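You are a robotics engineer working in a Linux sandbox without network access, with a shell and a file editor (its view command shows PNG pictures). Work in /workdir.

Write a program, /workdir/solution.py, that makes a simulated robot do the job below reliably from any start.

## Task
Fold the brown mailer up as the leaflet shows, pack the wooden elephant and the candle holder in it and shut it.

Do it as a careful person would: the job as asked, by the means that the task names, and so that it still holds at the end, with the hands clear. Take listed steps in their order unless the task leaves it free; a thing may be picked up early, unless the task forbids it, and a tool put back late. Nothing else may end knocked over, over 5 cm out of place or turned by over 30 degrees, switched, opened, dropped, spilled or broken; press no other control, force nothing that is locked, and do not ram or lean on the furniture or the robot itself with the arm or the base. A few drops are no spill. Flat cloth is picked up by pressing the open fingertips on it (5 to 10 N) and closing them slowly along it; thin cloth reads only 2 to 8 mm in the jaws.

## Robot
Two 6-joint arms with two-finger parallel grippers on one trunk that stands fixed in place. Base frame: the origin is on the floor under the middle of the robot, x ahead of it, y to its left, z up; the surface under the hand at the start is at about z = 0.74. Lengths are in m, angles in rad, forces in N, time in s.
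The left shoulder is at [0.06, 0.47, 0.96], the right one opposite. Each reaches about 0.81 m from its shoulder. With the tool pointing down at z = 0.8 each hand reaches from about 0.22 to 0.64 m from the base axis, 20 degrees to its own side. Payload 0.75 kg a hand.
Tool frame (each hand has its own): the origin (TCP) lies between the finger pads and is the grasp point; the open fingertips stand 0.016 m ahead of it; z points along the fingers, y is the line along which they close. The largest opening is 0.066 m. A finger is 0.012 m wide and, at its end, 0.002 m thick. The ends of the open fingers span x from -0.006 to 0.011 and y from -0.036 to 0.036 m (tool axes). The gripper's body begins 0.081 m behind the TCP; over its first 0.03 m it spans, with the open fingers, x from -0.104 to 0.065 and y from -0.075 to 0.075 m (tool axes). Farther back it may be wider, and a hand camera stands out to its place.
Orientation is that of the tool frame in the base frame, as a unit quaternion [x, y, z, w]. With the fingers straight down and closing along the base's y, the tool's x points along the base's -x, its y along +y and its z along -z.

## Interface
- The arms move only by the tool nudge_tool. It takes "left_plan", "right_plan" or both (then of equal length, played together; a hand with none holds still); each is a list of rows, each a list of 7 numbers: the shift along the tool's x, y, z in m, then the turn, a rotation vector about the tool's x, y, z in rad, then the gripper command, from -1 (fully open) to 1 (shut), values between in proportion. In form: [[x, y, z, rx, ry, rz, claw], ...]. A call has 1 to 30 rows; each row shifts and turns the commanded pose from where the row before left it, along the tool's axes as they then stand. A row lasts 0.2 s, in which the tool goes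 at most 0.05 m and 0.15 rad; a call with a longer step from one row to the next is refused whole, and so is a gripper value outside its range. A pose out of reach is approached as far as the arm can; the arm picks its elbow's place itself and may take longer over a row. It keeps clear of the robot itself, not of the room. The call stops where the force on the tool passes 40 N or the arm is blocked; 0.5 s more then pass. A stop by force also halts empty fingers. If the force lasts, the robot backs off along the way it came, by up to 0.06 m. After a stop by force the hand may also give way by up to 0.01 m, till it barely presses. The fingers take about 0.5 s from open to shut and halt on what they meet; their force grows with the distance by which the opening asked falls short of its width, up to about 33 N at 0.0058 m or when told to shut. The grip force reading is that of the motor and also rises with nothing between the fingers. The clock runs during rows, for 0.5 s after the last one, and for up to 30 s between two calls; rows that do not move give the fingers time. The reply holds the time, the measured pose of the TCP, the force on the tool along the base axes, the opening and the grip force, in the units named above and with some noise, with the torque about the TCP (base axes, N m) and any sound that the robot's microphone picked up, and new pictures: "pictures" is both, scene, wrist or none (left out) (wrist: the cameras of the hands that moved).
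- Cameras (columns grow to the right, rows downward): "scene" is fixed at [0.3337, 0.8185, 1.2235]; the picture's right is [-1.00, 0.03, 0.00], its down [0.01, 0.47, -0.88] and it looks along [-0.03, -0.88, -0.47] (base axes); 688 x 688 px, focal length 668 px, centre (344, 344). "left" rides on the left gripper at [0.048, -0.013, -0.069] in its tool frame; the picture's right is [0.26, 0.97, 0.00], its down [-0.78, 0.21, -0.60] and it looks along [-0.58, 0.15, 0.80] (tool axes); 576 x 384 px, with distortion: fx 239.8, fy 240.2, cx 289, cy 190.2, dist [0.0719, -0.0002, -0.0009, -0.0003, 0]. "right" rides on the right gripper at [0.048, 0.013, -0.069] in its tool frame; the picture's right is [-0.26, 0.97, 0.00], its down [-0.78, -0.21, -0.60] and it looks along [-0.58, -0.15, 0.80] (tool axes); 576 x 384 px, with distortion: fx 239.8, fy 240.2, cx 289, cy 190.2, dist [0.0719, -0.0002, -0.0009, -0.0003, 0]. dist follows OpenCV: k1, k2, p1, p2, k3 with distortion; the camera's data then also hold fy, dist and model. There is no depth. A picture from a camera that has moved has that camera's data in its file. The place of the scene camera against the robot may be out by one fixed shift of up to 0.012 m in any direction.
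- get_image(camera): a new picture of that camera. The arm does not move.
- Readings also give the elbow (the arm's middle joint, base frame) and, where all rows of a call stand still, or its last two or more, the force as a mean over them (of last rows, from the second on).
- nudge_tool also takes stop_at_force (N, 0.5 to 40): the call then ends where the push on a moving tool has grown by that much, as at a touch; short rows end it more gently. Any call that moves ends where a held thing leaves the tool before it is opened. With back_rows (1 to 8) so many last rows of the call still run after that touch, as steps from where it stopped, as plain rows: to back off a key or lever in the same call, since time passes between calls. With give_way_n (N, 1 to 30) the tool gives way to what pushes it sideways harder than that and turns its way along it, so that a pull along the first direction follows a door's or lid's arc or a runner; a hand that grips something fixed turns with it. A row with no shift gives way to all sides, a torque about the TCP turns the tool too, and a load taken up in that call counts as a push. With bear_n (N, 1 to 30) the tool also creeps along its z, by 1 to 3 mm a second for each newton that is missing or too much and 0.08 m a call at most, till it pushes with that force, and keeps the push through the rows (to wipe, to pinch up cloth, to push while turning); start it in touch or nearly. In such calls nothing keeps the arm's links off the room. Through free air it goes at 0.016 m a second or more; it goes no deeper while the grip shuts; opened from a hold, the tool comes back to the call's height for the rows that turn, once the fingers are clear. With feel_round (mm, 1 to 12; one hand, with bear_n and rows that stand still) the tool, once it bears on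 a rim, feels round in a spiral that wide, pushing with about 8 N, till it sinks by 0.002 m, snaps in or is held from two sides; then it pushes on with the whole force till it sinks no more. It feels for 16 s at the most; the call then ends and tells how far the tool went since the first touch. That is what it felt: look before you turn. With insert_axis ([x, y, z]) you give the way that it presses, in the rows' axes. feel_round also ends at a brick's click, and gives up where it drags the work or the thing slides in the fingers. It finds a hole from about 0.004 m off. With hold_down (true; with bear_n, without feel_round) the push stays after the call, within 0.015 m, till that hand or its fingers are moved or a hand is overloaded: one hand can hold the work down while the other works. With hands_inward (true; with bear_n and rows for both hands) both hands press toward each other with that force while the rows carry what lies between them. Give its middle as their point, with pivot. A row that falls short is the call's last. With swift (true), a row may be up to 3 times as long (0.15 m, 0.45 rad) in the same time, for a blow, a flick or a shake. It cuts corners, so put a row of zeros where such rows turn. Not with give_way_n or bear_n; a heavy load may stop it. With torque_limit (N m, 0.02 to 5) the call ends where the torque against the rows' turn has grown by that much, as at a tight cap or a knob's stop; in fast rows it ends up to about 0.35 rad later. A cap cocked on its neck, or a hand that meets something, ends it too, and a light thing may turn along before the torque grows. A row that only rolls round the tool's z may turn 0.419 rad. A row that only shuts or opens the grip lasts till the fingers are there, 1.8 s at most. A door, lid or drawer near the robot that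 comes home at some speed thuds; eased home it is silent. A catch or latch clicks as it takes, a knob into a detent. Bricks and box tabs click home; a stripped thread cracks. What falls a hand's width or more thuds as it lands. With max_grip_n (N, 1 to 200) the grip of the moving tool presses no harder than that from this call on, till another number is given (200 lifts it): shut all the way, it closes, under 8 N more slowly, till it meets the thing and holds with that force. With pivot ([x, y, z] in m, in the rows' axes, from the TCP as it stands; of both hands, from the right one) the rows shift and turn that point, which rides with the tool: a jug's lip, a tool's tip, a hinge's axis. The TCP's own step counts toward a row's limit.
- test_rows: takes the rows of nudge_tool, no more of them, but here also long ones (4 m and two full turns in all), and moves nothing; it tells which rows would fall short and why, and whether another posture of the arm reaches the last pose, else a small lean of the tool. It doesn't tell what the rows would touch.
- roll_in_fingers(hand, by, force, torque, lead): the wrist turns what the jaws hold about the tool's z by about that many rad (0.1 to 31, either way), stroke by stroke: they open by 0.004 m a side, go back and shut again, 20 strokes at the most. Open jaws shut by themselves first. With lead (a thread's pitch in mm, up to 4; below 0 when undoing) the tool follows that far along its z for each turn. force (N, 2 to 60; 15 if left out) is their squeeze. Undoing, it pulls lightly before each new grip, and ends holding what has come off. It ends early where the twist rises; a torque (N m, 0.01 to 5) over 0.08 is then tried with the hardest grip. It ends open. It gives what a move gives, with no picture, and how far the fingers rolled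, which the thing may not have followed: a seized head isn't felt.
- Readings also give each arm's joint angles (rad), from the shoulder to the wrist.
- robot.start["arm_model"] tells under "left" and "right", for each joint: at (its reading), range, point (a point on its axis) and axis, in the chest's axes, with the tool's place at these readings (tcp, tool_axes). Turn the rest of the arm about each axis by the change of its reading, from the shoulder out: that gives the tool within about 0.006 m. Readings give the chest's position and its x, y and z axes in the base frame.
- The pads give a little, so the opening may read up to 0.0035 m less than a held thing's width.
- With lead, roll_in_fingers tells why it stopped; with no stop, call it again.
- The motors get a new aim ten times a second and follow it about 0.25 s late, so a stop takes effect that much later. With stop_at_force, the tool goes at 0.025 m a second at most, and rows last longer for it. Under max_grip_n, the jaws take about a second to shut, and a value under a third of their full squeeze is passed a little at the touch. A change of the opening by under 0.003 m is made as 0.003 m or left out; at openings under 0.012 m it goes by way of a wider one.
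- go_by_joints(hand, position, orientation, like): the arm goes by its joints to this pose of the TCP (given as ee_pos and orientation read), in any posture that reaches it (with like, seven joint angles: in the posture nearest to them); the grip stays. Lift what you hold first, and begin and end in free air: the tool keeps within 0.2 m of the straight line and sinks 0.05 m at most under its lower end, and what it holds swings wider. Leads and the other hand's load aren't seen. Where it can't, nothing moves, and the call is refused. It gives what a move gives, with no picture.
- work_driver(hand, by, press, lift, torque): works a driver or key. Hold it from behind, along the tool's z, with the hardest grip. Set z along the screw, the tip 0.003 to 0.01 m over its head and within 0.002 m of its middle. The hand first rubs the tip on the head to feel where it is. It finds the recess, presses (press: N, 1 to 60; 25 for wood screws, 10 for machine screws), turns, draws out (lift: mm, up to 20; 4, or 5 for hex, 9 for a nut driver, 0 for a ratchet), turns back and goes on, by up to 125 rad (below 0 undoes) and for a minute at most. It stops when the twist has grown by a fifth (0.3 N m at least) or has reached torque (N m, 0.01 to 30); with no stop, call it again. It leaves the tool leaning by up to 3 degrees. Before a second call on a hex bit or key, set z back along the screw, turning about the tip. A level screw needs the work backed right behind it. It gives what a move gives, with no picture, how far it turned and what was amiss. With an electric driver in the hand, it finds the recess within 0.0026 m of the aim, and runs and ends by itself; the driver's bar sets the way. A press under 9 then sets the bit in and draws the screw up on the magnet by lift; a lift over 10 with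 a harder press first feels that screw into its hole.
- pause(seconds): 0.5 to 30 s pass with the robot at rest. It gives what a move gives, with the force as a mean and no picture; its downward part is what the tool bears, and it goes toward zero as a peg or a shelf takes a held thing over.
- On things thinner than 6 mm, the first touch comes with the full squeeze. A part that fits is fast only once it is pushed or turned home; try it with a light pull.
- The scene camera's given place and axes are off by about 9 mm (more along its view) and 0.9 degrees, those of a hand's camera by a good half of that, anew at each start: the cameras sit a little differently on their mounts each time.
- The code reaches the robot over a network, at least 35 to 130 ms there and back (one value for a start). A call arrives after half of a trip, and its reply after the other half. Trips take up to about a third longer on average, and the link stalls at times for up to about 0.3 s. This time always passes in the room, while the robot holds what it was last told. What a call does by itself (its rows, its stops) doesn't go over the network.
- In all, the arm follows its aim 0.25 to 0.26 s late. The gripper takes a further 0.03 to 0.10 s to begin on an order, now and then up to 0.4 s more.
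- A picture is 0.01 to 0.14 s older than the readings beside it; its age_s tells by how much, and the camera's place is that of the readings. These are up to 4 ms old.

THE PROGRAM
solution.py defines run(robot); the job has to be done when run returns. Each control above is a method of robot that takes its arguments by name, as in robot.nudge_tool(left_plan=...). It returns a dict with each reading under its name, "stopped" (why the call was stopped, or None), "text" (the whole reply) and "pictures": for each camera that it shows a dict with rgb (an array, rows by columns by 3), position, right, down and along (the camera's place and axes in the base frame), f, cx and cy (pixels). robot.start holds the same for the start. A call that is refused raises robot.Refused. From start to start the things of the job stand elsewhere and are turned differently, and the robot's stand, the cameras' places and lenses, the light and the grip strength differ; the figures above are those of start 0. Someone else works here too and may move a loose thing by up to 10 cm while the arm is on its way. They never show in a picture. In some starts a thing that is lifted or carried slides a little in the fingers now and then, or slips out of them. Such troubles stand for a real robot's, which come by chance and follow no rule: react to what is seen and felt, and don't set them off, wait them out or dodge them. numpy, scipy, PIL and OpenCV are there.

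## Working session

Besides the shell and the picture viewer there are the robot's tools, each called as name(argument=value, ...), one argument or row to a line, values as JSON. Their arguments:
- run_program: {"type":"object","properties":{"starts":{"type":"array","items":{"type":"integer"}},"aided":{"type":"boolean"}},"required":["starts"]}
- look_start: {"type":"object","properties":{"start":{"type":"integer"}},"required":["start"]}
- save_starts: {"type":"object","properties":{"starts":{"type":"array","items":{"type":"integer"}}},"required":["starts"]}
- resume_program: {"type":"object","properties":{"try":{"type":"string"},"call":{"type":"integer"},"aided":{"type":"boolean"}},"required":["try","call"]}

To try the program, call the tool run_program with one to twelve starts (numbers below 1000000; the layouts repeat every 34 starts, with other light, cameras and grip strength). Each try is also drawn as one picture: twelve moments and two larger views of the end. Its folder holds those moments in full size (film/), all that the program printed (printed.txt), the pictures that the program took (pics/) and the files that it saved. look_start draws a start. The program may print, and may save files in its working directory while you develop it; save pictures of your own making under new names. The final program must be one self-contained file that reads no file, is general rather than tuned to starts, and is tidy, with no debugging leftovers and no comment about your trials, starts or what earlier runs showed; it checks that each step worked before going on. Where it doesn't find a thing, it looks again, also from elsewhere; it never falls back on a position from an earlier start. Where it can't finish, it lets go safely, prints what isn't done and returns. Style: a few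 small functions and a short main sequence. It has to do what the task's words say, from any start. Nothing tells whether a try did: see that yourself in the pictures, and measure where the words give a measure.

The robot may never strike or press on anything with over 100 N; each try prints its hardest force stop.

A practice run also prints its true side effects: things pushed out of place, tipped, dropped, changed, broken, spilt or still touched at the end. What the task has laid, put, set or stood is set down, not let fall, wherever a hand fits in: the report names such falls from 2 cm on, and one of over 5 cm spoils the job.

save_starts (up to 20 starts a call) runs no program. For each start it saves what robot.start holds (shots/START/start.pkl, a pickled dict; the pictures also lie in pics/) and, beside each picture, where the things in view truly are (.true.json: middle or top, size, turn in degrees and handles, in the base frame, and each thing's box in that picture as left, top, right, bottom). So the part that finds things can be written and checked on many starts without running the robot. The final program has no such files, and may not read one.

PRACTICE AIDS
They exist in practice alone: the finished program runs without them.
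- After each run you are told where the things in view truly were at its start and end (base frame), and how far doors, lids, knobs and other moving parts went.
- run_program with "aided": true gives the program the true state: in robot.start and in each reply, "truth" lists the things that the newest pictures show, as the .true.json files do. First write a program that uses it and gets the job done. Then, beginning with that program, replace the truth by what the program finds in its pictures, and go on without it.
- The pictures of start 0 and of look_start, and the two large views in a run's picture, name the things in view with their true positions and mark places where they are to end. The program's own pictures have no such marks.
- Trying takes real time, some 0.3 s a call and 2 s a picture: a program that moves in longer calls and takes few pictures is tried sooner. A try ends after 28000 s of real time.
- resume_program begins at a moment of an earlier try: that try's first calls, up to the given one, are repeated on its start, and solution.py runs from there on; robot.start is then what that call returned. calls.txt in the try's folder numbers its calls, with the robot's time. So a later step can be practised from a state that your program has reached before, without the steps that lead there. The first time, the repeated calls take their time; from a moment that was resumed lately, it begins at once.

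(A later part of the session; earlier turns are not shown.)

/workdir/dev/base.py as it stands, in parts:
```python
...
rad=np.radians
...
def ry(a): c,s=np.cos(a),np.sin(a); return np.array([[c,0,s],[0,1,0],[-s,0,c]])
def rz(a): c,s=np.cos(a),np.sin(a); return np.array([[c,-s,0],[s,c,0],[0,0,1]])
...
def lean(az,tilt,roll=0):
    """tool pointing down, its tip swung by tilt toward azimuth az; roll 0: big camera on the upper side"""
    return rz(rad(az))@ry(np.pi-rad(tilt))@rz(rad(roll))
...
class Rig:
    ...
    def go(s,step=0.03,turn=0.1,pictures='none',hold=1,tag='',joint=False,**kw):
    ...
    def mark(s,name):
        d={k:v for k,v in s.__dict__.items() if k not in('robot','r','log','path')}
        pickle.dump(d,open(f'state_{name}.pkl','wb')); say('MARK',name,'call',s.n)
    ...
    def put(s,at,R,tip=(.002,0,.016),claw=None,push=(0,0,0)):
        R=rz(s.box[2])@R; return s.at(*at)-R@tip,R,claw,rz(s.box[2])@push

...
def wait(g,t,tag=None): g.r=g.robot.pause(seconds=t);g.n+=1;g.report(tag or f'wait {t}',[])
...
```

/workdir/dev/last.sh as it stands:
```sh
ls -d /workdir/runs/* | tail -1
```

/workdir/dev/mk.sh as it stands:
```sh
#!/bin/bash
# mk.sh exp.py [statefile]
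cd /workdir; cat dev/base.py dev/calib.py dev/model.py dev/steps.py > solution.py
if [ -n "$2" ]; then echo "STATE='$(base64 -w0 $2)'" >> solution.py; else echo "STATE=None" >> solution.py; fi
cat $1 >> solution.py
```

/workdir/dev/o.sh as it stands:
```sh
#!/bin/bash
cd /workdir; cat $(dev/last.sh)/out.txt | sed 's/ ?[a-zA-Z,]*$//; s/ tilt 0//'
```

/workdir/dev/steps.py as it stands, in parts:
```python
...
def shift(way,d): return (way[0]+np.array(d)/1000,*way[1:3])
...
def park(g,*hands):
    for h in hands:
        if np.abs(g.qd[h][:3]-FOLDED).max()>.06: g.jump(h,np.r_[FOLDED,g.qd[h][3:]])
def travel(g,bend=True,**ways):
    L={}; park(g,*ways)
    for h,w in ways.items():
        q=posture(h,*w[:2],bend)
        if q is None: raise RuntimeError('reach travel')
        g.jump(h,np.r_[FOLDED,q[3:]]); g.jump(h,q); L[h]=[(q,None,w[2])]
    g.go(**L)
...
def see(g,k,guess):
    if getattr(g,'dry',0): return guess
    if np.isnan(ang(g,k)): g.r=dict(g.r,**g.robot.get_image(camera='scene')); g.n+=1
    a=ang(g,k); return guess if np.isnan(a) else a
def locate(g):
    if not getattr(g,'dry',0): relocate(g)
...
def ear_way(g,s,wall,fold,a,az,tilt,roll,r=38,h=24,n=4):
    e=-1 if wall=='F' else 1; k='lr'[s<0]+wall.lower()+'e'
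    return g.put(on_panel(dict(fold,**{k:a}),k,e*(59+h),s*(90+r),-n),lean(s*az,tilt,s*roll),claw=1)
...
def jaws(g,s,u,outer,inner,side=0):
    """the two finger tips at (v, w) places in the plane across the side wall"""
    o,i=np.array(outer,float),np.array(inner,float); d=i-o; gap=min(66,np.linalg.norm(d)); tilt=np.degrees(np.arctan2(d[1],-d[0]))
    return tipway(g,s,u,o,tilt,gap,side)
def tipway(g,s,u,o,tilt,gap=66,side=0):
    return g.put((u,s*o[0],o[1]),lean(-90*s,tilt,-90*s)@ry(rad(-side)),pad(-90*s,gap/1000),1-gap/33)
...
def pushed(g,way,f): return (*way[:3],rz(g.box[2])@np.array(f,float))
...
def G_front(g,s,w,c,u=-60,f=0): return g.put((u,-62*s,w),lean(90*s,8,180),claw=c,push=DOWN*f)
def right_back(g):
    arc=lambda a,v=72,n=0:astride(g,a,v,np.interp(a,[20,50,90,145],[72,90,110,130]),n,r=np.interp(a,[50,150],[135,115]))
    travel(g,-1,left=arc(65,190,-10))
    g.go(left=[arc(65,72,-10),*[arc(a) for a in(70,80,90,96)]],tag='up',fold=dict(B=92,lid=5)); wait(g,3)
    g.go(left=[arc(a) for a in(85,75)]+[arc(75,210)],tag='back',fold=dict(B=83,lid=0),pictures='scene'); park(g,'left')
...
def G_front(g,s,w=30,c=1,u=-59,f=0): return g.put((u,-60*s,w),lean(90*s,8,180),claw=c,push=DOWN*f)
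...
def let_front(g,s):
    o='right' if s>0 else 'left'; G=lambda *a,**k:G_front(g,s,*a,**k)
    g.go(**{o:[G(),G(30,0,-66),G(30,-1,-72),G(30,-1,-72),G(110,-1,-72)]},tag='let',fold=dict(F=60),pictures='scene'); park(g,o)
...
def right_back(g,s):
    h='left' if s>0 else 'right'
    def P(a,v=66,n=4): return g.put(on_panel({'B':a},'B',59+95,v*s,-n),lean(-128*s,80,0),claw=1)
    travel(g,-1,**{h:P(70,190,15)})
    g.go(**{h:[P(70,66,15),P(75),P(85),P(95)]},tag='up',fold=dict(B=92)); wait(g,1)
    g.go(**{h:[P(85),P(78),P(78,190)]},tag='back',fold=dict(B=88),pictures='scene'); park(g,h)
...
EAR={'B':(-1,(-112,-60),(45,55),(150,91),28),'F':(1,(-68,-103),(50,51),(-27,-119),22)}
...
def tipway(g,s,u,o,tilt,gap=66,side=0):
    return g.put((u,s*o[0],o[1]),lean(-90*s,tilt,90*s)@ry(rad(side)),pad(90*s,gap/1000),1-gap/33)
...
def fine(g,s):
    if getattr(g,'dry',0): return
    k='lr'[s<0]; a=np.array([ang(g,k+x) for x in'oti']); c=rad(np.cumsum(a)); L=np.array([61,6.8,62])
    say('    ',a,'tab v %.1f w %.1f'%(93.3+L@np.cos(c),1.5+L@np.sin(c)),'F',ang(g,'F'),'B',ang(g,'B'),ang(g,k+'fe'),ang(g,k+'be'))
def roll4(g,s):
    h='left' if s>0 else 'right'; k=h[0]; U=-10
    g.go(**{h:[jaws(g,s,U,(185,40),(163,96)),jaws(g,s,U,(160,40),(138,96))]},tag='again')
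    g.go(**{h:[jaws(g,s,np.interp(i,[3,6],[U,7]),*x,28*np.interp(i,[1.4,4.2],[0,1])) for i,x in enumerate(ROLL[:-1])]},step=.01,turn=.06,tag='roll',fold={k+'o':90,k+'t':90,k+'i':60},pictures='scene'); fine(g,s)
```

```bash
cd /workdir; ls runs/056_start5/film; python - <<'E'
import cv2,glob,numpy as np,pickle
f=sorted(glob.glob('runs/056_start5/pics/*scene.png'))
a=cv2.imread(f[-1]);b=cv2.imread(sorted(glob.glob('runs/056_start5/film/*'))[-1]);print(b.shape)
b=cv2.resize(b,(int(b.shape[1]*520/b.shape[0]),520))
cv2.imwrite('pics/a.png',np.hstack([a[120:640,60:580],b]))
L=pickle.load(open('runs/056_start5/log.pkl','rb'));print(L[-1]['text'][:900]);print([k for k in L[-1]])
E
```

```text
00_411s.png
01_459s.png
02_505s.png
03_517s.png
04_531s.png
05_533s.png
06_535s.png
07_539s.png
08_543s.png
09_561s.png
10_576s.png
11_588s.png
(400, 640, 3)
time: 587.9
left_ee_pos: [0.3312, 0.0731, 0.8156]
left_orientation: [0.713, -0.697, 0.029, 0.063]
left_wrist_force: [-2.3, 2.8, -0.2]
left_ft_torque: [-0.1, -0.15, 0.05]
left_grip_width: 0.0022
left_gripper_force: 24.0
left_joint angles: [0.923, 0.581, 0.0, 1.571, 0.148, 0.918, 2.431]
left_elbow: [0.189, 0.299, 1.1779]
right_ee_pos: [0.3816, -0.2037, 0.782]
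right_orientation: [-0.018, 0.873, 0.488, 0.003]
right_wrist_force: [1.9, 2.3, -0.8]
right_ft_torque: [-0.07, -0.02, -0.15]
right_grip_width: 0.0655
right_gripper_force: 0.1
right_joint angles: [0.29, 0.637, 0.0, 2.124, 1.595, 0.96, -1.147]
right_elbow: [0.277, -0.4052, 1.1659]
right joints allow a turn about the tool's z of: [4.189, -1.92]
chest position: [-0.0001, 0.0003, 0.96]
chest axes: [[1.0, 0.0, 0.0], [0.0, 1.0, 0.0], [0.0, 0.0, 1.0]]
stops so far: 1, the hardest at 40 N
stopped in row 6 (right hand): the force on the tool pas
['stopped', 'text', 'time', 'left_ee_pos', 'left_orientation', 'left_wrist_force', 'left_ft_torque', 'left_grip_width', 'left_gripper_force', 'left_joint angles', 'left_elbow', 'right_ee_pos', 'right_orientation', 'right_wrist_force', 'right_ft_torque', 'right_grip_width', 'right_gripper_force', 'right_joint angles', 'right_elbow', "right joints allow a turn about the tool's z of", 'chest position', 'chest axes', 'stops so far', 'stopped in row 6 (right hand)', 'truth', 'pictures', 'n', 'tag', 'qc', 'goal', 'cmd']
```

View /workdir/pics/a.png

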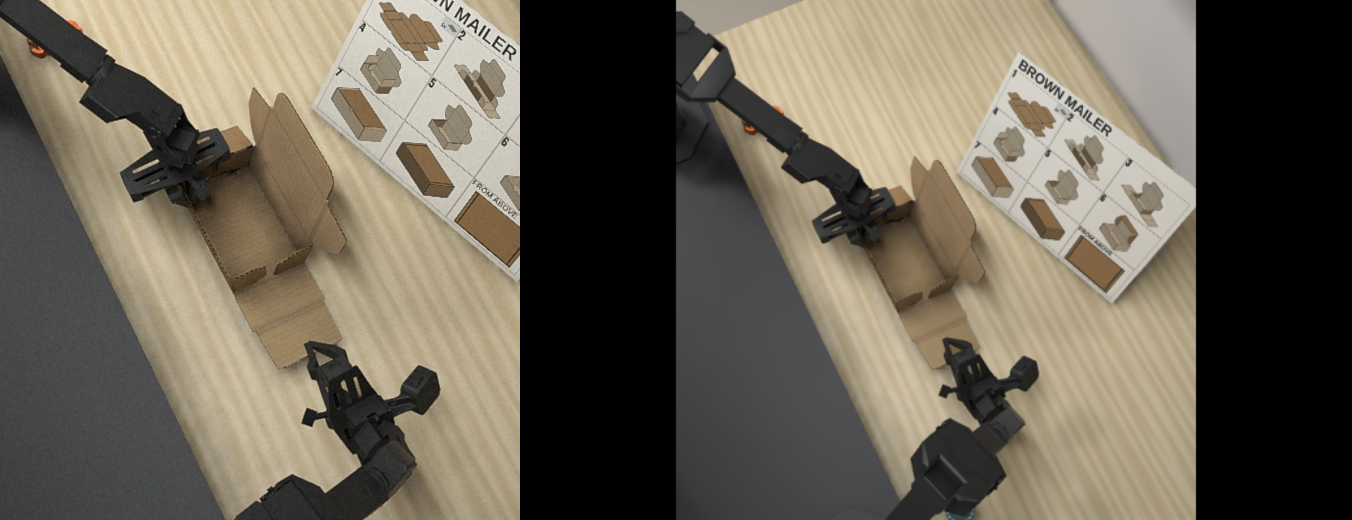

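```bash
cd /workdir; cat >> dev/steps.py <<'E'
def outer_wall(g,s):
    h='left' if s>0 else 'right'; k=h[0]; o=OTHER[h]; G=lambda *a,**k:G_front(g,s,*a,**k); U=-10
    travel(g,**{h:tipway(g,s,U,(250,60),57)})
    g.go(**{o:G(55)},tag='lift',pictures='scene')
    g.go(**{h:[tipway(g,s,U,(245,14),57),tipway(g,s,U,(235,5),57),tipway(g,s,U,(215,4),57),tipway(g,s,U,(195,4),57)]},tag='under')
    g.go(**{o:[G(),G(f=10)]},step=.008,tag='down',fold={k+'o':8})
    def arc(a): return tipway(g,s,U,(93.3+102*np.cos(rad(a))+2*np.sin(rad(a)),1+102*np.sin(rad(a))),np.interp(a,[0,50],[57,70]))
    g.go(**{h:[arc(a) for a in(4,8,12,20,30,45,60,70,80,90)]},tag='raise',fold={k+'o':90},pictures='scene')
    g.go(**{h:[tipway(g,s,U,(94-38*np.sin(rad(ph)),66+38*np.cos(rad(ph))),np.interp(ph,[0,115],[70,40]),66,np.interp(ph,[40,110],[0,20])) for ph in(30,50,70,85,100)]},step=.008,tag='bend',fold={k+'t':98},pictures='scene')
    wait(g,4)
    g.go(**{h:[tipway(g,s,U,(70,100),60),tipway(g,s,U,(120,110),65),tipway(g,s,U,(185,80),70)]},tag='back',fold={k+'t':55,k+'o':50},pictures='scene')
def roll3(g,s):
    h='left' if s>0 else 'right'; k=h[0]
    roll4(g,s)
    g.go(**{h:[pushed(g,jaws(g,s,7,(96,8),(v,8),28),(0,s*(v-60)*.3,0)) for v in(68,74,80)]},step=.005,tag='close',fold={k+'i':90},pictures='scene'); fine(g,s)
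    W=jaws(g,s,7,(95,8),(84,8),28)
    g.go(**{h:(*W[:2],1)},hold=5,tag='pinch',pictures='scene'); fine(g,s)
    g.go(**{h:(*W[:2],.3)},hold=3,tag='open',pictures='scene'); fine(g,s)
    P=lambda w,f=0,c=1:pushed(g,g.put((0,90*s,w),lean(-90*s,0,-90*s)@ry(rad(-28)),claw=c),(0,0,-f))
    g.go(**{h:[shift((*W[:2],.3),rz(g.box[2])@(-35,0,72)),P(82,c=.3),P(82),P(82),P(82),P(70)]},tag='above',pictures='scene'); fine(g,s)
    g.go(**{h:[P(65,5),P(65,10),P(65,15)]},hold=2,tag='press',pictures='scene'); fine(g,s)
    g.go(**{h:[P(65),P(110)]},tag='off'); park(g,h)
def hold_front(g,s,to=None):
    o='right' if s>0 else 'left'; a=see(g,'F',55); u=-59-32/np.tan(rad(a)); G=lambda *a,**k:G_front(g,s,*a,**k)
    travel(g,**{o:G(110,-1,u)})
    g.go(**{o:[G(70,-1,u),G(30,-1,u)]},tag='astride'); g.go(**{o:G(30,1,-60)},step=.005,hold=5,tag='grip',fold=dict(F=90))
    if to is not None: g.box=np.array(to,float)
    g.go(**{o:[G(),G(),G(f=10)]},step=.01,tag='hold',pictures='scene')
E
cat > dev/e4.py <<E
def main(g):
    outer_wall(g,1); roll3(g,1); let_front(g,1); locate(g); g.mark('q8')
    hold_front(g,-1); right_back(g,-1); outer_wall(g,-1); g.mark('q9'); roll3(g,-1); let_front(g,-1); locate(g); g.mark('q10')
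E
dev/mk.sh dev/e4.py runs/053_start5/state_q6.pkl; python dev/dry.py | cut -c1-150 | tail -12
```

```text
7 bend (12) l.finger/li=1@11 hands=20@11
11 roll (31) l.finger/lo=0@6 hands=13@30 l.bigcam/lid=7@30 l.bigcam/lw=7@30 l.cam/F=5@30 l.finger/li=0@30
12 close (3) l.cam/lt=7@2 hands=11@0 l.cam/lfe=6@2 l.cam/lo=6@2
13 pinch (1) l.finger/lfe=0@0 l.finger/lbe=0@0 l.finger/lo=0@0 l.finger/lt=0@0
25 grip (5) l.finger/F=0@4
30 up (10) r.finger/rw=0@2 r.finger/lid=1@9
32 back (8) r.limit=5@7
39 down (5) l.finger/F=0@0 r.finger/ri=0@0
41 bend (12) r.finger/ri=1@11 hands=20@11
45 roll (31) r.finger/ro=0@6 hands=13@30 r.bigcam/lid=7@30 r.bigcam/rw=7@30 r.cam/F=5@30 r.finger/ri=0@30
46 close (3) r.cam/rt=7@2 hands=11@0 r.cam/rfe=6@2 r.cam/ro=6@2
47 pinch (1) r.finger/rfe=0@0 r.finger/rbe=0@0 r.finger/ro=0@0 r.finger/rt=0@0
```

resume_program(
  try="053_start5",
  call=214,
  aided=true,
)

```text
start 5: the program ran to its end; ended at 628 s after 58 calls; force stops 0; side effects: none; picture: runs/058_start5/film.png
truly, at the start (base frame, m): brown mailer middle [0.315, -0.041, 0.741], turned -87.0 degrees; wooden elephant middle [0.385, 0.263, 0.748], turned -159.0 degrees; brown mailer inside top [0.319, -0.04, 0.743], turned -87.0 degrees; candle holder middle [0.342, -0.339, 0.75], turned -90.0 degrees; brown mailer right inner wall middle [0.325, -0.231, 0.741], turned to 0.0 degrees (shut 90.0, open 0.0); brown mailer right wall top middle [0.323, -0.198, 0.741], turned to 0.0 degrees (shut 90.0, open 0.0); brown mailer right back ear middle [0.409, -0.152, 0.741], turned to 0.0 degrees (shut 90.0, open 0.0); brown mailer right outer wall middle [0.321, -0.164, 0.741], turned to -0.0 degrees (shut 90.0, open 0.0); brown mailer right lid wing middle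 [0.498, -0.136, 0.741], turned to 0.0 degrees (shut 90.0, open 0.0); brown mailer right front ear middle [0.233, -0.161, 0.741], turned to -0.0 degrees (shut 90.0, open 0.0); brown mailer left outer wall middle [0.308, 0.083, 0.741], turned to -0.0 degrees (shut 90.0, open 0.0); brown mailer left wall top middle [0.306, 0.117, 0.741], turned to 0.0 degrees (shut 90.0, open 0.0); brown mailer left front ear middle [0.22, 0.071, 0.741], turned to -0.0 degrees (shut 90.0, open 0.0); brown mailer left inner wall middle [0.304, 0.15, 0.741], turned to 0.0 degrees (shut 90.0, open 0.0); brown mailer back wall middle [0.404, -0.036, 0.741], turned to -0.0 degrees (shut 90.0, open 0.0); brown mailer left back ear middle [0.397, 0.08, 0.741], turned to 0.0 degrees (shut 90.0, open 0.0)
truly, at the end (base frame, m): brown mailer middle [0.389, 0.006, 0.741], turned -91.0 degrees; wooden elephant middle [0.265, 0.448, 0.748], turned -160.0 degrees; brown mailer inside top [0.393, 0.006, 0.743], turned -91.0 degrees; candle holder middle [0.264, -0.451, 0.75], turned -90.0 degrees; brown mailer left lid wing middle [0.453, 0.11, 0.861], turned to -2.3 degrees (shut 90.0, open 0.0); brown mailer left inner wall middle [0.39, 0.119, 0.802], turned to 58.5 degrees (shut 90.0, open 0.0); brown mailer tuck flap middle [0.452, 0.005, 0.944], turned to 0.1 degrees (shut 90.0, open 0.0); brown mailer right lid wing middle [0.451, -0.099, 0.861], turned to -5.6 degrees (shut 90.0, open 0.0); brown mailer left outer wall middle [0.39, 0.123, 0.761], turned to 39.8 degrees (shut 90.0, open 0.0); brown mailer left front ear middle [0.356, 0.097, 0.771], turned to 88.1 degrees (shut 90.0, open 0.0); brown mailer left back ear middle [0.423, 0.098, 0.771], turned to 83.9 degrees (shut 90.0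, open 0.0); brown mailer lid middle [0.45, 0.005, 0.86], turned to 0.4 degrees (shut 90.0, open 0.0); brown mailer right wall top middle [0.388, -0.084, 0.803], turned to 80.3 degrees (shut 90.0, open 0.0); brown mailer front wall middle [0.329, 0.007, 0.772], turned to 88.4 degrees (shut 90.0, open 0.0); brown mailer back wall middle [0.448, 0.005, 0.772], turned to 88.5 degrees (shut 90.0, open 0.0); brown mailer right outer wall middle [0.387, -0.088, 0.772], turned to 89.6 degrees (shut 90.0, open 0.0)
truly, parts that move: brown mailer right inner wall turns from 90 (shut) to 0 (open) degrees: 0 at the start, 0 to 109.5 on the way, 98.9 at the end; brown mailer right wall top turns from 90 (shut) to 0 (open) degrees: 0 at the start, 0 to 98.4 on the way, 80.3 at the end; brown mailer right back ear turns from 90 (shut) to 0 (open) degrees: 0 at the start, 0 to 90 on the way, 89.5 at the end; brown mailer right outer wall turns from 90 (shut) to 0 (open) degrees: -0 at the start, -0 to 90.4 on the way, 89.6 at the end; brown mailer right lid wing turns from 90 (shut) to 0 (open) degrees: 0 at the start, -19.9 to 0.1 on the way, -5.6 at the end; brown mailer right front ear turns from 90 (shut) to 0 (open) degrees: -0 at the start, -0 to 93.1 on the way, 89.8 at the end; brown mailer left outer wall turns from 90 (shut) to 0 (open) degrees: -0 at the start, -0 to 88.8 on the way, 39.8 at the end; brown mailer left wall top turns from 90 (shut) to 0 (open) degrees: 0 at the start, 0 to 92.8 on the way, 72.2 at the end
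```

```bash
cd /workdir; dev/o.sh | tail -70 | cut -c1-170
```

```text
#218 lift |r e[-1 -1  1] r0 F[ 1 -1 -4] w2  || [0.382, -0.004, 0.75] 0 tilt 8 F=81 B=87
#219 under |l e[-2  3 -2] r1 F[-6  5  5] w66  || [0.382, -0.004, 0.751] 0 tilt 9
#220 down |r e[1 1 9] r1 F[ -4 -10  28] w2  || [0.384, -0.002, 0.741] 0 F=90 lo=5 lt=2 li=2
#221 raise |l e[ 1  2 -1] r0 F[-7  5  3] w66  || B=84 lbe=88 lo=83 lt=7 li=6
#222 bend |l e[0 0 1] r0 F[-5  6  6] w66  || [0.384, -0.001, 0.741] 0 lo=88 lt=92 li=11
#223 wait 4  || li=9
#224 back |l e[0 0 0] r0 F[ 3 -2  3] w66  || lbe=82 lo=49 lt=52 li=2
#225 again |l e[-2  0 -1] r0 F[-7  3  5] w60  || 
#227 roll |l e[-3 -2  1] r1 F[-5  8  3] w36  || [0.384, -0.001, 0.741] -1 lt=93 li=62
     [ nan 92.8 62.3] tab v nan w nan F 89.5 B 84.7 nan nan
#228 close |l e[-3  0  2] r1 F[  2 -18  -6] w17  || [0.385, 0.0, 0.742] -1 lbe=90 lt=71 li=104
     [  nan  71.  103.5] tab v nan w nan F 88.7 B 84.8 nan 89.5
#229 pinch |l e[-2 -1  2] r0 F[ 3 -7 -2] w8  || F=88 lt=69 li=111
     [  nan  69.1 110.9] tab v nan w nan F 88.5 B 84.7 nan 89.6
#230 open |l e[-1 -1  3] r0 F[ 4 -8 -4] w23  || [0.385, 0.001, 0.741] -1 lt=72 li=100
     [  nan  72.2 100.4] tab v nan w nan F 88.5 B 84.7 nan 89.4
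#231 above |l e[2 1 1] r0 F[-1  1  3] w0  || [0.384, 0.001, 0.741] 0 lbe=82 li=59
     [50.2  nan 59.4] tab v nan w nan F 88.5 B 84.7 nan 82.4
#232 press |l e[2 0 2] r1 F[ 4 -8 22] w0  || lbe=85 li=63
     [50.3  nan 63.4] tab v nan w nan F 88.3 B 85.0 nan 84.7
#233 off |l e[0 1 0] r0 F[-1  1 -6] w0  || B=86 lbe=83 li=59
#235 let |r e[-1 -1 -2] r0 F[ 0 -1 -5] w66  || [0.389, 0.0, 0.741] 2 F=53 lfe=89 rfe=91 li=57
MARK q8 call 236
#240 astride |l e[-2 -4  0] r1 F[ 1 -4  4] w66  || [0.397, 0.003, 0.741] -1 B=84 lo=46
#241 grip |l e[ 6 -3  8] r1 F[-2  5  8] w3  || [0.397, 0.005, 0.741] 1 F=82
#242 hold |l e[ 6 -3  8] r2 F[ 1  0 19] w3  || [0.397, 0.005, 0.742] 1
#246 up |r e[3 0 7] r1 F[12  4 -5] w66  || [0.397, 0.005, 0.745] 1 tilt 3 F=87 B=92 lbe=88 lid=6
#247 flatten |r e[ 1 -1  0] r1 F[-9 -4  3] w3  || [0.393, 0.003, 0.742] -1 tilt 1 lo=44 lid=4 rw=-20
#248 back |r e[-1  1  0] r0 F[-10   0   5] w66  || [0.393, 0.003, 0.742] -1 B=90 lbe=86 lid=1 rw=-6
#253 lift |l e[4 0 2] r0 F[ 0  1 -6] w2  || [0.391, 0.009, 0.752] 2 tilt 9 F=79 B=87 lbe=83
#254 under |r e[-3  0  0] r0 F[-6 -3  4] w66  || [0.391, 0.008, 0.752] 2 tilt 10
#255 down |l e[3 0 8] r1 F[ 3 -4 26] w2  || [0.389, 0.009, 0.742] 2 F=89 ro=4 rt=2 ri=2
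#256 raise |r e[ 0  0 -1] r1 F[-7 -5  3] w66  || [0.39, 0.009, 0.742] 2 ro=80 rt=7 ri=6
#257 bend |r e[1 1 3] r1 F[2 0 4] w66  || ro=89 rt=93 ri=10
#258 wait 4  || rt=97
#259 back |r e[1 0 2] r0 F[2 1 3] w66  || ro=49 rt=54 ri=2
MARK q9 call 259
#260 again |r e[0 0 0] r0 F[-6 -3  4] w60  || 
#262 roll |r e[-1  3  1] r0 F[-5 -7  3] w36  || B=89 lbe=85 rbe=90 ro=89 rt=98 ri=62
     [89.1 98.4 62.1] tab v 65.9 w 3.5 F 88.6 B 88.6 nan 89.5
  slipped in row 4
#264 close |r e[-2  2  3] r0 F[ 1 18 -1] w17  || [0.389, 0.007, 0.741] 1 rt=69 ri=110
     [ 89.9  69.3 109.5] tab v 85.6 w 2.9 F 87.9 B 88.5 nan 89.6
#265 pinch |r e[-3  4  3] r1 F[ 2 11 -1] w8  || [0.389, 0.004, 0.742] 1 rt=72 ri=108
     [ 89.9  72.4 107.8] tab v 87.0 w 2.6 F 87.7 B 88.5 nan 89.6
#266 open |r e[ 0 -2  2] r0 F[ 3  6 -4] w23  || rt=77 ri=102
     [ 89.7  77.1 102.1] tab v 85.8 w 2.1 F 87.7 B 88.5 nan 89.5
#267 above |r e[ 0 -3 -4] r1 F[1 1 3] w0  || [0.388, 0.004, 0.742] 0 rt=80 ri=100
     [89.6 79.7 99.5] tab v 85.7 w 1.8 F 87.9 B 88.5 nan 89.5
#268 press |r e[ -6 -12 -20] r3 F[ 0 -2  7] w0  heard: click, click || [0.388, 0.004, 0.741] 0
     [90.4 80.3 99. ] tab v 85.8 w 1.6 F 88.1 B 88.5 nan 90.0
#269 off |r e[-1 -5 -3] r0 F[ 0 -1 -5] w0  || [0.388, 0.004, 0.742] 0
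#271 let |l e[-2  4 -1] r0 F[-1  1 -6] w66  || [0.389, 0.006, 0.741] -1 lo=40
MARK q10 call 272
```

```bash
cd /workdir; grep -h -v '^ ' runs/052_start5/out.txt | cut -c1-160 | head -24; echo; grep -h -v '^ ' runs/053_start5/out.txt | cut -c1-160 | head -24; grep -h over runs/050_start5/out.txt | cut -c1-160
```

```text
#158 astride |l e[-1  0 -1] r0 F[ 2 -2  4] w66  || 
#159 grip |l e[ 6 -2  7] r1 F[-4  8  7] w3  || [0.386, 0.0, 0.741] 1 F=82 B=86
#160 hold |l e[4 0 8] r1 F[-1  3 21] w2  || [0.386, 0.0, 0.742] 1 F=88
#165 at rbe |r e[0 0 1] r0 F[10  4 -6] w0  || rbe=13
#166 in |r e[ 1 -1 -1] r0 F[ 6  3 -5] w0  || rbe=95
#167 over |r e[-2  0 -2] r1 F[-6 -8  4] w0  || B=78 rbe=150
#168 wait 5  || rbe=152
#169 back |r e[ 0 -1  0] r0 F[ 7  4 -6] w0  || rbe=88
#174 at rfe |r e[-2 -1 -1] r0 F[-5 -3  5] w0  || 
#175 in |r e[ 0 -2 -1] r0 F[-6 -6  5] w0  || [0.387, -0.001, 0.742] 1 rfe=97
#176 over |r e[ 1 -1  1] r0 F[-5 -5  4] w0  || rfe=172
#177 wait 5  || [0.387, -0.001, 0.742] 0
#178 back |r e[ 0  1 -1] r0 F[ 6  4 -6] w0  || rfe=101
#180 let |l e[-2  0  1] r0 F[-1  2 -6] w66  || [0.395, -0.001, 0.741] -2 F=53 lbe=-23
MARK q5 call 181
#185 astride |r e[-1  1 -1] r0 F[1 2 4] w66  || rfe=95
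#186 grip |r e[5 3 9] r1 F[-4 -7  9] w3  || [0.403, 0.0, 0.741] -3 F=83 rfe=92
#187 hold |r e[4 2 8] r1 F[7 6 6] w2  || [0.391, 0.0, 0.741] 0 F=85
#191 at lbe |l e[2 0 1] r1 F[11 -4 -6] w0  || [0.388, 0.0, 0.741] 0 B=85 lbe=11
#192 in |l e[1 2 1] r0 F[ 6 -3 -5] w0  || lbe=93
#193 over |l e[-2  1 -3] r0 F[-7  6  4] w0  || B=72 lbe=146
#194 wait 5  || lbe=148
#195 back |l e[1 1 0] r0 F[ 8 -4 -5] w0  || [0.387, 0.0, 0.741] 0 lbe=86
#200 at lfe |l e[-2  1 -1] r0 F[-6  4  5] w0  || [0.386, -0.001, 0.741] 0

#185 astride |r e[-1  1  0] r0 F[2 2 3] w66  || rfe=95
#188 grip |r e[10  2  8] r2 F[ 1 -5 10] w6  || [0.417, -0.001, 0.742] -1 F=73 rfe=93
#189 hold |r e[5 2 9] r1 F[ 9  9 10] w3  || [0.394, -0.001, 0.741] -1 F=82
#193 at lbe |l e[3 0 2] r0 F[10 -4 -7] w0  || [0.392, -0.001, 0.741] 0 B=85 lbe=14
#194 in |l e[1 1 0] r0 F[ 7 -4 -6] w0  || lbe=92
#195 over |l e[-2  2 -2] r1 F[-6  7  6] w0  || B=74 lbe=139
#196 wait 5  || [0.392, -0.002, 0.741] 0 lbe=141
#197 back |l e[1 1 1] r0 F[ 8 -4 -5] w0  || lbe=82
#202 at lfe |l e[-1  3 -2] r1 F[-6  4  6] w0  || [0.39, -0.002, 0.741] 0
#203 in |l e[-1  2 -2] r0 F[-7  6  5] w0  || lfe=91
#204 over |l e[ 0  2 -1] r1 F[-5  5  4] w0  || lfe=161
#205 wait 5  || 
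#206 back |l e[ 0 -1 -1] r0 F[ 6 -5 -6] w0  || lfe=94
#211 up |l e[3 1 4] r1 F[10 -2 -6] w66  || [0.388, -0.001, 0.743] 1 tilt 1 F=86 lid=8
#212 flatten |l e[1 2 0] r0 F[-10   4   4] w3  || [0.383, 0.001, 0.742] 2 B=92 lid=5 lw=-19
#213 back |l e[-2  0  0] r0 F[-8  0  5] w66  || [0.383, 0.001, 0.741] 2 lid=1 lw=-2
MARK q6 call 214
#218 lift |r e[-1 -1  1] r0 F[ 0 -1 -4] w2  || [0.382, -0.004, 0.75] 0 tilt 8 F=81 B=87
#219 under |l e[-2  2 -1] r0 F[-7  8  7] w66  || [0.383, -0.005, 0.75] 0 tilt 8
#220 down |r e[1 2 8] r1 F[-4 -8 28] w2  || [0.384, -0.001, 0.741] 0 F=90 lo=5 lt=2 li=2
#221 raise |l e[ 0  2 -1] r0 F[-8  5  3] w66  || [0.384, -0.001, 0.742] 0 lbe=88 lo=83 lt=7 li=6
#222 bend |l e[ 0  3 -1] r0 F[-2  4 -5] w66  || [0.384, -0.001, 0.741] 0 lbe=91 lo=90 lt=13 li=11
#223 bend |l e[0 1 1] r0 F[-3  5 -3] w66  || lt=31 li=13
#224 bend |l e[0 0 4] r1 F[ 6 -4 -1] w66  || B=84 lt=52
#111 over |l e[11 -3 27] r3 F[ 3  9 28] w0  || [0.322, 0.001, 0.741] -1 B=142 lbe=-8 rbe=-8
```

```bash
cd /workdir; cat >> dev/steps.py <<'E'
def ears(g,s):
    h='left' if s>0 else 'right'
    for wall in'BF':
        k='lr'[s<0]+wall.lower()+'e'; w0=see(g,wall,88); a0=min(0,see(g,k,-26*(wall=='B')))-19; bend,*O,hh=EAR[wall]
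        P=lambda a,**kw:ear_way(g,s,wall,dict(g.fold,**{wall:w0-(wall=='B')*np.interp(a,[95,150],[0,15])}),a,*[np.interp(a,[-45 if wall=='B' else -18,158],o) for o in O],h=hh,**kw)
        travel(g,bend,**{h:shift(P(a0,r=80),(0,0,60))})
        g.go(**{h:[P(a0,r=50),P(a0),P(0)]},tag='at '+k)
        g.go(**{h:[P(a) for a in range(10,101,10)]},tag='in',fold={k:95})
        g.go(**{h:[P(a) for a in np.linspace(110,165 if wall=='B' else 145,5)]},tag='over',fold={k:155},pictures='scene')
        wait(g,5)
        g.go(**{h:[P(a) for a in(140,120,100,85,70)]+[shift(P(70),rz(g.box[2])@(0,s*70,60))]},tag='back',fold={k:88},pictures='scene')
    park(g,h)
def roll3(g,s):
    h='left' if s>0 else 'right'; k=h[0]
    roll4(g,s)
    g.go(**{h:[pushed(g,jaws(g,s,7,(96,8),(v,8),28),(0,s*(v-60)*.3,0)) for v in(68,74,80)]},step=.005,tag='close',fold={k+'i':90})
    W=jaws(g,s,7,(95,8),(84,8),28)
    g.go(**{h:(*W[:2],1)},hold=5,tag='pinch',pictures='scene'); fine(g,s)
    g.go(**{h:(*W[:2],.3)},hold=3,tag='open',pictures='scene'); fine(g,s)
    P=lambda w,f=0,c=1:pushed(g,g.put((0,90*s,w),lean(-90*s,68,-90*s),(.002,9.5*s/1000,-.003),claw=c),(0,0,-f))
    g.go(**{h:[shift((*W[:2],.3),rz(g.box[2])@(-35,0,72)),P(95),P(72)]},tag='above',pictures='scene'); fine(g,s)
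    g.go(**{h:[P(65,5),P(65,10),P(65,15)]},hold=2,tag='press',pictures='scene'); fine(g,s)
    g.go(**{h:[P(65),P(110)]},tag='off'); park(g,h)
E
cat > dev/e4.py <<E
def main(g):
    hold_front(g,1); locate(g); ears(g,1); right_back(g,1); locate(g); g.mark('q6')
    outer_wall(g,1); roll3(g,1); let_front(g,1); locate(g); g.mark('q8')
    hold_front(g,-1); right_back(g,-1); locate(g); outer_wall(g,-1); g.mark('q9'); roll3(g,-1); let_front(g,-1); locate(g); g.mark('q10')
E
dev/mk.sh dev/e4.py runs/052_start5/state_q5.pkl; python dev/dry.py above | cut -c1-150 | grep -E 'calls|FAIL|above|press|over'
```

```text
calls 269
11 over (8) l.rail/lw=0@6 l.finger/lw=0@6 l.finger/B=1@7
47 press (3) l.finger/lt=1@0
81 press (3) r.finger/rt=1@0
```

View /workdir/pics/a.png

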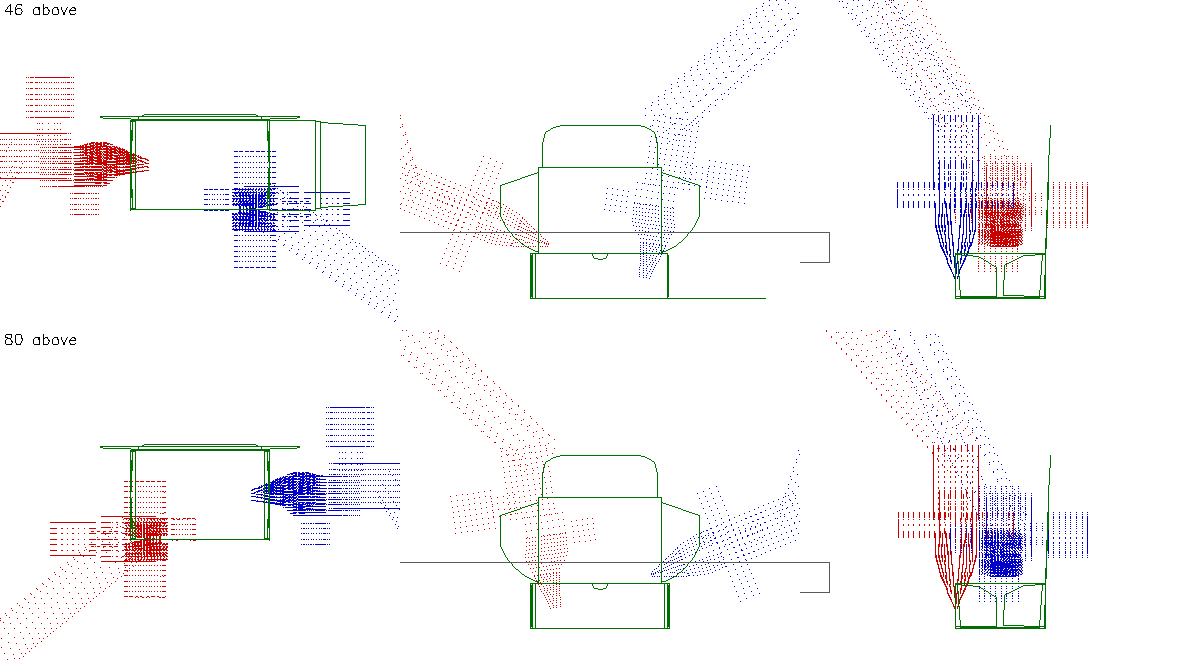

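resume_program(
  try="052_start5",
  call=181,
  aided=true,
)

```text
start 5: the program ran to its end; ended at 631 s after 92 calls; force stops 0; side effects: none; picture: runs/059_start5/film.png
truly, at the start (base frame, m): brown mailer middle [0.315, -0.041, 0.741], turned -87.0 degrees; wooden elephant middle [0.385, 0.263, 0.748], turned -159.0 degrees; brown mailer inside top [0.319, -0.04, 0.743], turned -87.0 degrees; candle holder middle [0.342, -0.339, 0.75], turned -90.0 degrees; brown mailer right inner wall middle [0.325, -0.231, 0.741], turned to 0.0 degrees (shut 90.0, open 0.0); brown mailer right wall top middle [0.323, -0.198, 0.741], turned to 0.0 degrees (shut 90.0, open 0.0); brown mailer right back ear middle [0.409, -0.152, 0.741], turned to 0.0 degrees (shut 90.0, open 0.0); brown mailer right outer wall middle [0.321, -0.164, 0.741], turned to -0.0 degrees (shut 90.0, open 0.0); brown mailer right lid wing middle [0.498, -0.136, 0.741], turned to 0.0 degrees (shut 90.0, open 0.0); brown mailer right front ear middle [0.233, -0.161, 0.741], turned to -0.0 degrees (shut 90.0, open 0.0); brown mailer left outer wall middle [0.308, 0.083, 0.741], turned to -0.0 degrees (shut 90.0, open 0.0); brown mailer left wall top middle [0.306, 0.117, 0.741], turned to 0.0 degrees (shut 90.0, open 0.0); brown mailer left front ear middle [0.22, 0.071, 0.741], turned to -0.0 degrees (shut 90.0, open 0.0); brown mailer left inner wall middle [0.304, 0.15, 0.741], turned to 0.0 degrees (shut 90.0, open 0.0); brown mailer back wall middle [0.404, -0.036, 0.741], turned to -0.0 degrees (shut 90.0, open 0.0); brown mailer left back ear middle [0.397, 0.08, 0.741], turned to 0.0 degrees (shut 90.0, open 0.0)
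truly, at the end (base frame, m): brown mailer middle [0.404, 0.006, 0.741], turned -92.0 degrees; wooden elephant middle [0.265, 0.448, 0.748], turned -160.0 degrees; candle holder middle [0.264, -0.451, 0.75], turned -90.0 degrees; brown mailer left lid wing middle [0.465, 0.108, 0.861], turned to -2.7 degrees (shut 90.0, open 0.0); brown mailer tuck flap middle [0.459, 0.004, 0.944], turned to 0.1 degrees (shut 90.0, open 0.0); brown mailer left wall top middle [0.407, 0.096, 0.803], turned to 87.9 degrees (shut 90.0, open 0.0); brown mailer left front ear middle [0.374, 0.097, 0.771], turned to 89.5 degrees (shut 90.0, open 0.0); brown mailer left outer wall middle [0.407, 0.099, 0.772], turned to 89.5 degrees (shut 90.0, open 0.0); brown mailer left inner wall middle [0.407, 0.092, 0.773], turned to 91.4 degrees (shut 90.0, open 0.0); brown mailer lid middle [0.461, 0.004, 0.86], turned to 0.0 degrees (shut 90.0, open 0.0); brown mailer left back ear middle [0.439, 0.095, 0.77], turned to 89.5 degrees (shut 90.0, open 0.0); brown mailer front wall middle [0.345, 0.008, 0.772], turned to 89.3 degrees (shut 90.0, open 0.0); brown mailer back wall middle [0.462, 0.004, 0.772], turned to 91.1 degrees (shut 90.0, open 0.0); brown mailer right lid wing middle [0.458, -0.101, 0.861], turned to -1.9 degrees (shut 90.0, open 0.0); brown mailer right inner wall middle [0.401, -0.094, 0.802], turned to 63.7 degrees (shut 90.0, open 0.0)
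truly, parts that move: brown mailer right inner wall turns from 90 (shut) to 0 (open) degrees: 0 at the start, 0 to 105.5 on the way, 63.7 at the end; brown mailer right wall top turns from 90 (shut) to 0 (open) degrees: 0 at the start, -0.1 to 99.3 on the way, 53 at the end; brown mailer right back ear turns from 90 (shut) to 0 (open) degrees: 0 at the start, 0 to 89.9 on the way, 89.9 at the end; brown mailer right outer wall turns from 90 (shut) to 0 (open) degrees: -0 at the start, -0 to 90.4 on the way, 51.8 at the end; brown mailer right lid wing turns from 90 (shut) to 0 (open) degrees: 0 at the start, -16.7 to 8.1 on the way, -1.9 at the end; brown mailer right front ear turns from 90 (shut) to 0 (open) degrees: -0 at the start, -0 to 92.5 on the way, 92.4 at the end; brown mailer left outer wall turns from 90 (shut) to 0 (open) degrees: -0 at the start, -0 to 90.4 on the way, 89.5 at the end; brown mailer left wall top turns from 90 (shut) to 0 (open) degrees: 0 at the start, 0 to 98.5 on the way, 87.9 at the end
```

```bash
cd /workdir; dev/o.sh | tail -90 | cut -c1-150 | grep -vE 'again|wait|off|astride|under| in '
```

```text
#186 grip |r e[6 3 8] r1 F[-5 -7  8] w2  || [0.404, -0.001, 0.741] -2 F=84
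#187 hold |r e[5 3 8] r1 F[ 1 -1 17] w2  || rfe=92
#191 at lbe |l e[2 0 2] r1 F[11 -4 -6] w0  || F=86 B=83 lbe=7
#193 over |l e[-2  1 -2] r0 F[-7  7  6] w0  || B=64 lbe=162
#195 back |l e[1 1 1] r0 F[ 8 -3 -5] w0  || B=66 lbe=96
#200 at lfe |l e[-2  1 -1] r0 F[-6  3  5] w0  || 
#202 over |l e[ 0  2 -1] r0 F[-6  6  4] w0  || lfe=153
#204 back |l e[ 1 -1  0] r0 F[ 8 -3 -5] w0  || lfe=90
#209 up |l e[2 0 4] r1 F[13 -5 -6] w66  || [0.404, -0.001, 0.742] -3 tilt 1 lid=7
#210 flatten |l e[4 3 1] r1 F[-10   8   5] w3  || [0.403, 0.0, 0.742] -2 B=92 lid=5 lw=-19
#211 back |l e[-1  2 -1] r0 F[-12   1   5] w66  || [0.403, 0.0, 0.741] -2 lid=1 lw=-3
MARK q6 call 212
#216 lift |r e[0 0 3] r0 F[-1 -1 -5] w2  || [0.403, -0.002, 0.752] -2 tilt 10 F=79 B=87
#218 down |r e[1 0 8] r1 F[-3 -5 22] w2  || [0.405, -0.002, 0.741] -2 F=89 lo=6 lt=3 li=2
#219 raise |l e[-1  3 -1] r0 F[-9  4  4] w66  || lo=82 lt=7 li=6
#220 bend |l e[ 1 -2  4] r0 F[ 1 -1  4] w65  || lo=89 lt=86 li=11
#222 back |l e[ 1 -1  0] r0 F[ 3 -1  2] w66  || lo=48 lt=51 li=2
#225 roll |l e[-3 -2  0] r0 F[-6  8  3] w36  || lbe=91 lo=90 lt=98 li=57
     [89.7 98.5 57.2] tab v 61.1 w 5.2 F 89.1 B 86.4 89.5 91.4
#227 close |l e[-2 -1  1] r0 F[  1 -18  -3] w18  || [0.406, 0.0, 0.742] -2 lt=71 li=104
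#228 pinch |l e[-1 -1  1] r0 F[ 2 -9  0] w8  || [0.407, 0.0, 0.741] -2 li=108
     [ 89.9  72.  108.2] tab v 87.1 w 2.6 F 87.6 B 86.2 89.6 89.6
#229 open |l e[1 1 1] r0 F[ 5 -9 -4] w23  || lt=78 li=102
     [ 89.6  77.5 101.6] tab v 85.7 w 2.0 F 87.8 B 86.2 89.5 89.5
#230 above |l e[-1  3 -3] r1 F[-7  3  4] w0  || 
     [ 89.6  78.4 100.8] tab v 85.8 w 1.9 F 88.0 B 86.2 89.5 89.5
#231 press |l e[-3  2 -4] r1 F[-8  6 21] w0  heard: click, click || lt=88 li=92
     [90.4 88.3 91.6] tab v 86.4 w 0.7 F 88.0 B 87.1 90.1 90.2
#234 let |r e[-1 -2 -2] r1 F[-1 -1 -6] w66  || 
MARK q8 call 235
#240 grip |l e[-1 -1 -1] r0 F[ 1 -2  3] w2  || [0.404, 0.001, 0.741] -2
#241 hold |l e[-1  1 -1] r0 F[ 1 -2 14] w2  || [0.405, 0.002, 0.742] -2
refused right [ 0.55   -0.3     1.95    0.0912  1.0127  2.5092] [ 0.55   -0.3     1.95   -1.5301 -1.6208  1.0356] it found no way there; nothing moved
#247 up |r e[ 3 -2  3] r1 F[10  3 -6] w66  || [0.407, 0.005, 0.742] -1 tilt 1 lid=6 rw=8
#248 flatten |r e[ 3 -3  0] r0 F[-8 -4  5] w3  || [0.405, 0.003, 0.742] -2 B=91 lid=4 rw=-17
#249 back |r e[-2  0  1] r0 F[-3  1  2] w66  || rw=-2 lid=0
#254 lift |l e[ 0  2 -1] r0 F[ 8 -9 -5] w2  || [0.403, 0.006, 0.767] -2 tilt 1
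#256 down |l e[ 0  1 -2] r0 F[ 7 -8 16] w2  || [0.403, 0.006, 0.742] -2 ro=5 rt=2 ri=2
#257 raise |r e[-1  0 -1] r0 F[-7 -6  3] w66  || ro=83 rt=6 ri=6
#258 bend |r e[2 0 3] r0 F[-3 -6  6] w65  || ro=90 ri=11
#260 back |r e[1 1 0] r0 F[2 1 3] w66  || ro=50 rt=51 ri=2
MARK q9 call 260
#263 roll |r e[-2  2  1] r1 F[-6 -8  3] w36  || [0.404, 0.007, 0.742] -2 ro=90 rt=99 ri=58
     [90.3 99.2 58.1] tab v 62.6 w 4.1 F 89.5 B 91.2 nan nan
#265 close |r e[-2  1  3] r0 F[ 2 17 -2] w18  || [0.404, 0.006, 0.741] -2 rt=70 ri=106
#266 pinch |r e[-2  2  3] r0 F[2 7 1] w8  || [0.404, 0.006, 0.742] -2
     [90.  70.4  nan] tab v nan w nan F 89.2 B 91.1 nan nan
#267 open |r e[1 0 3] r1 F[ 5  7 -2] w23  || 
     [89.9 69.5  nan] tab v nan w nan F 89.2 B 91.1 nan nan
#268 above |r e[-2 -4 -3] r1 F[-6 -4  5] w0  || 
     [89.9 69.5  nan] tab v nan w nan F 89.2 B 91.1 nan nan
#269 press |r e[-2 -4  1] r1 F[-11 -10  26] w0  || [0.404, 0.006, 0.741] -2
     [90.4 69.2  nan] tab v nan w nan F 89.2 B 91.1 nan nan
#272 let |l e[-2  3 -2] r0 F[-1  2 -5] w66  || [0.404, 0.006, 0.741] -2 ri=64
MARK q10 call 273
```

```bash
cd /workdir; grep -hE 'grip|lift|placed' runs/0{0,1,2}*_start5/out.txt 2>/dev/null | grep -vE 'w[0-9] ' | head -8 | cut -c1-120; python - <<'E'
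import json,cv2,numpy as np,glob
out=[]
for s in range(0,40):
  for c in('left','right','scene'):
    f=f'shots/{s}/pics/000_{c}'
    try: T=json.load(open(f+'.true.json'))
    except Exception as e: continue
    T=T if isinstance(T,list) else T.get('things',T)
    for t in T:
        if t['name'] in('wooden elephant','candle holder'):
            b=t.get('box') or t.get('in_picture'); out.append(((b[2]-b[0])*(b[3]-b[1]),t['name'],f,b,t))
ims=[]
for n in('wooden elephant','candle holder'):
    L=[o for o in sorted(out,key=lambda o:-o[0]) if o[1]==n and min(o[3][:2])>2 and o[3][2]<570 and (o[3][3]<380 or 'scene' in o[2])][:5];print(L[0][4]);row=[]
    for _,_,f,b,t in L:
        im=cv2.copyMakeBorder(cv2.imread(f+'.png'),99,99,99,99,0);cx,cy=int((b[0]+b[2])/2)+99,int((b[1]+b[3])/2)+99;row.append(cv2.resize(im[cy-55:cy+55,cx-55:cx+55],(240,240),interpolation=cv2.INTER_CUBIC))
    ims.append(np.hstack(row))
cv2.imwrite('pics/a.png',np.vstack(ims))
E
```

```text
lift 15 7.2 -0.0 [ 4.  9. -7.]
lift 30 20.1 0.0 [ 5. 11. -5.]
lift 45 32.4 -0.0 [ 7. 12. -4.]
lift 60 49.4 -0.0 [ 8. 10.  2.]
lift 15 3.0 1.7 1.4 0.0 [ 1. 11. -6.]
lift 30 -0.0 10.5 10.7 0.0 [ 1. 10. -5.]
lift 45 -0.0 15.0 19.4 0.0 [ 1. 10. -3.]
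lift 60 -0.0 5.8 45.5 -0.0 [2. 8. 1.]Traceback (most recent call last):
  File "<stdin>", line 11, in <module>
TypeError: 'NoneType' object is not subscriptable
```

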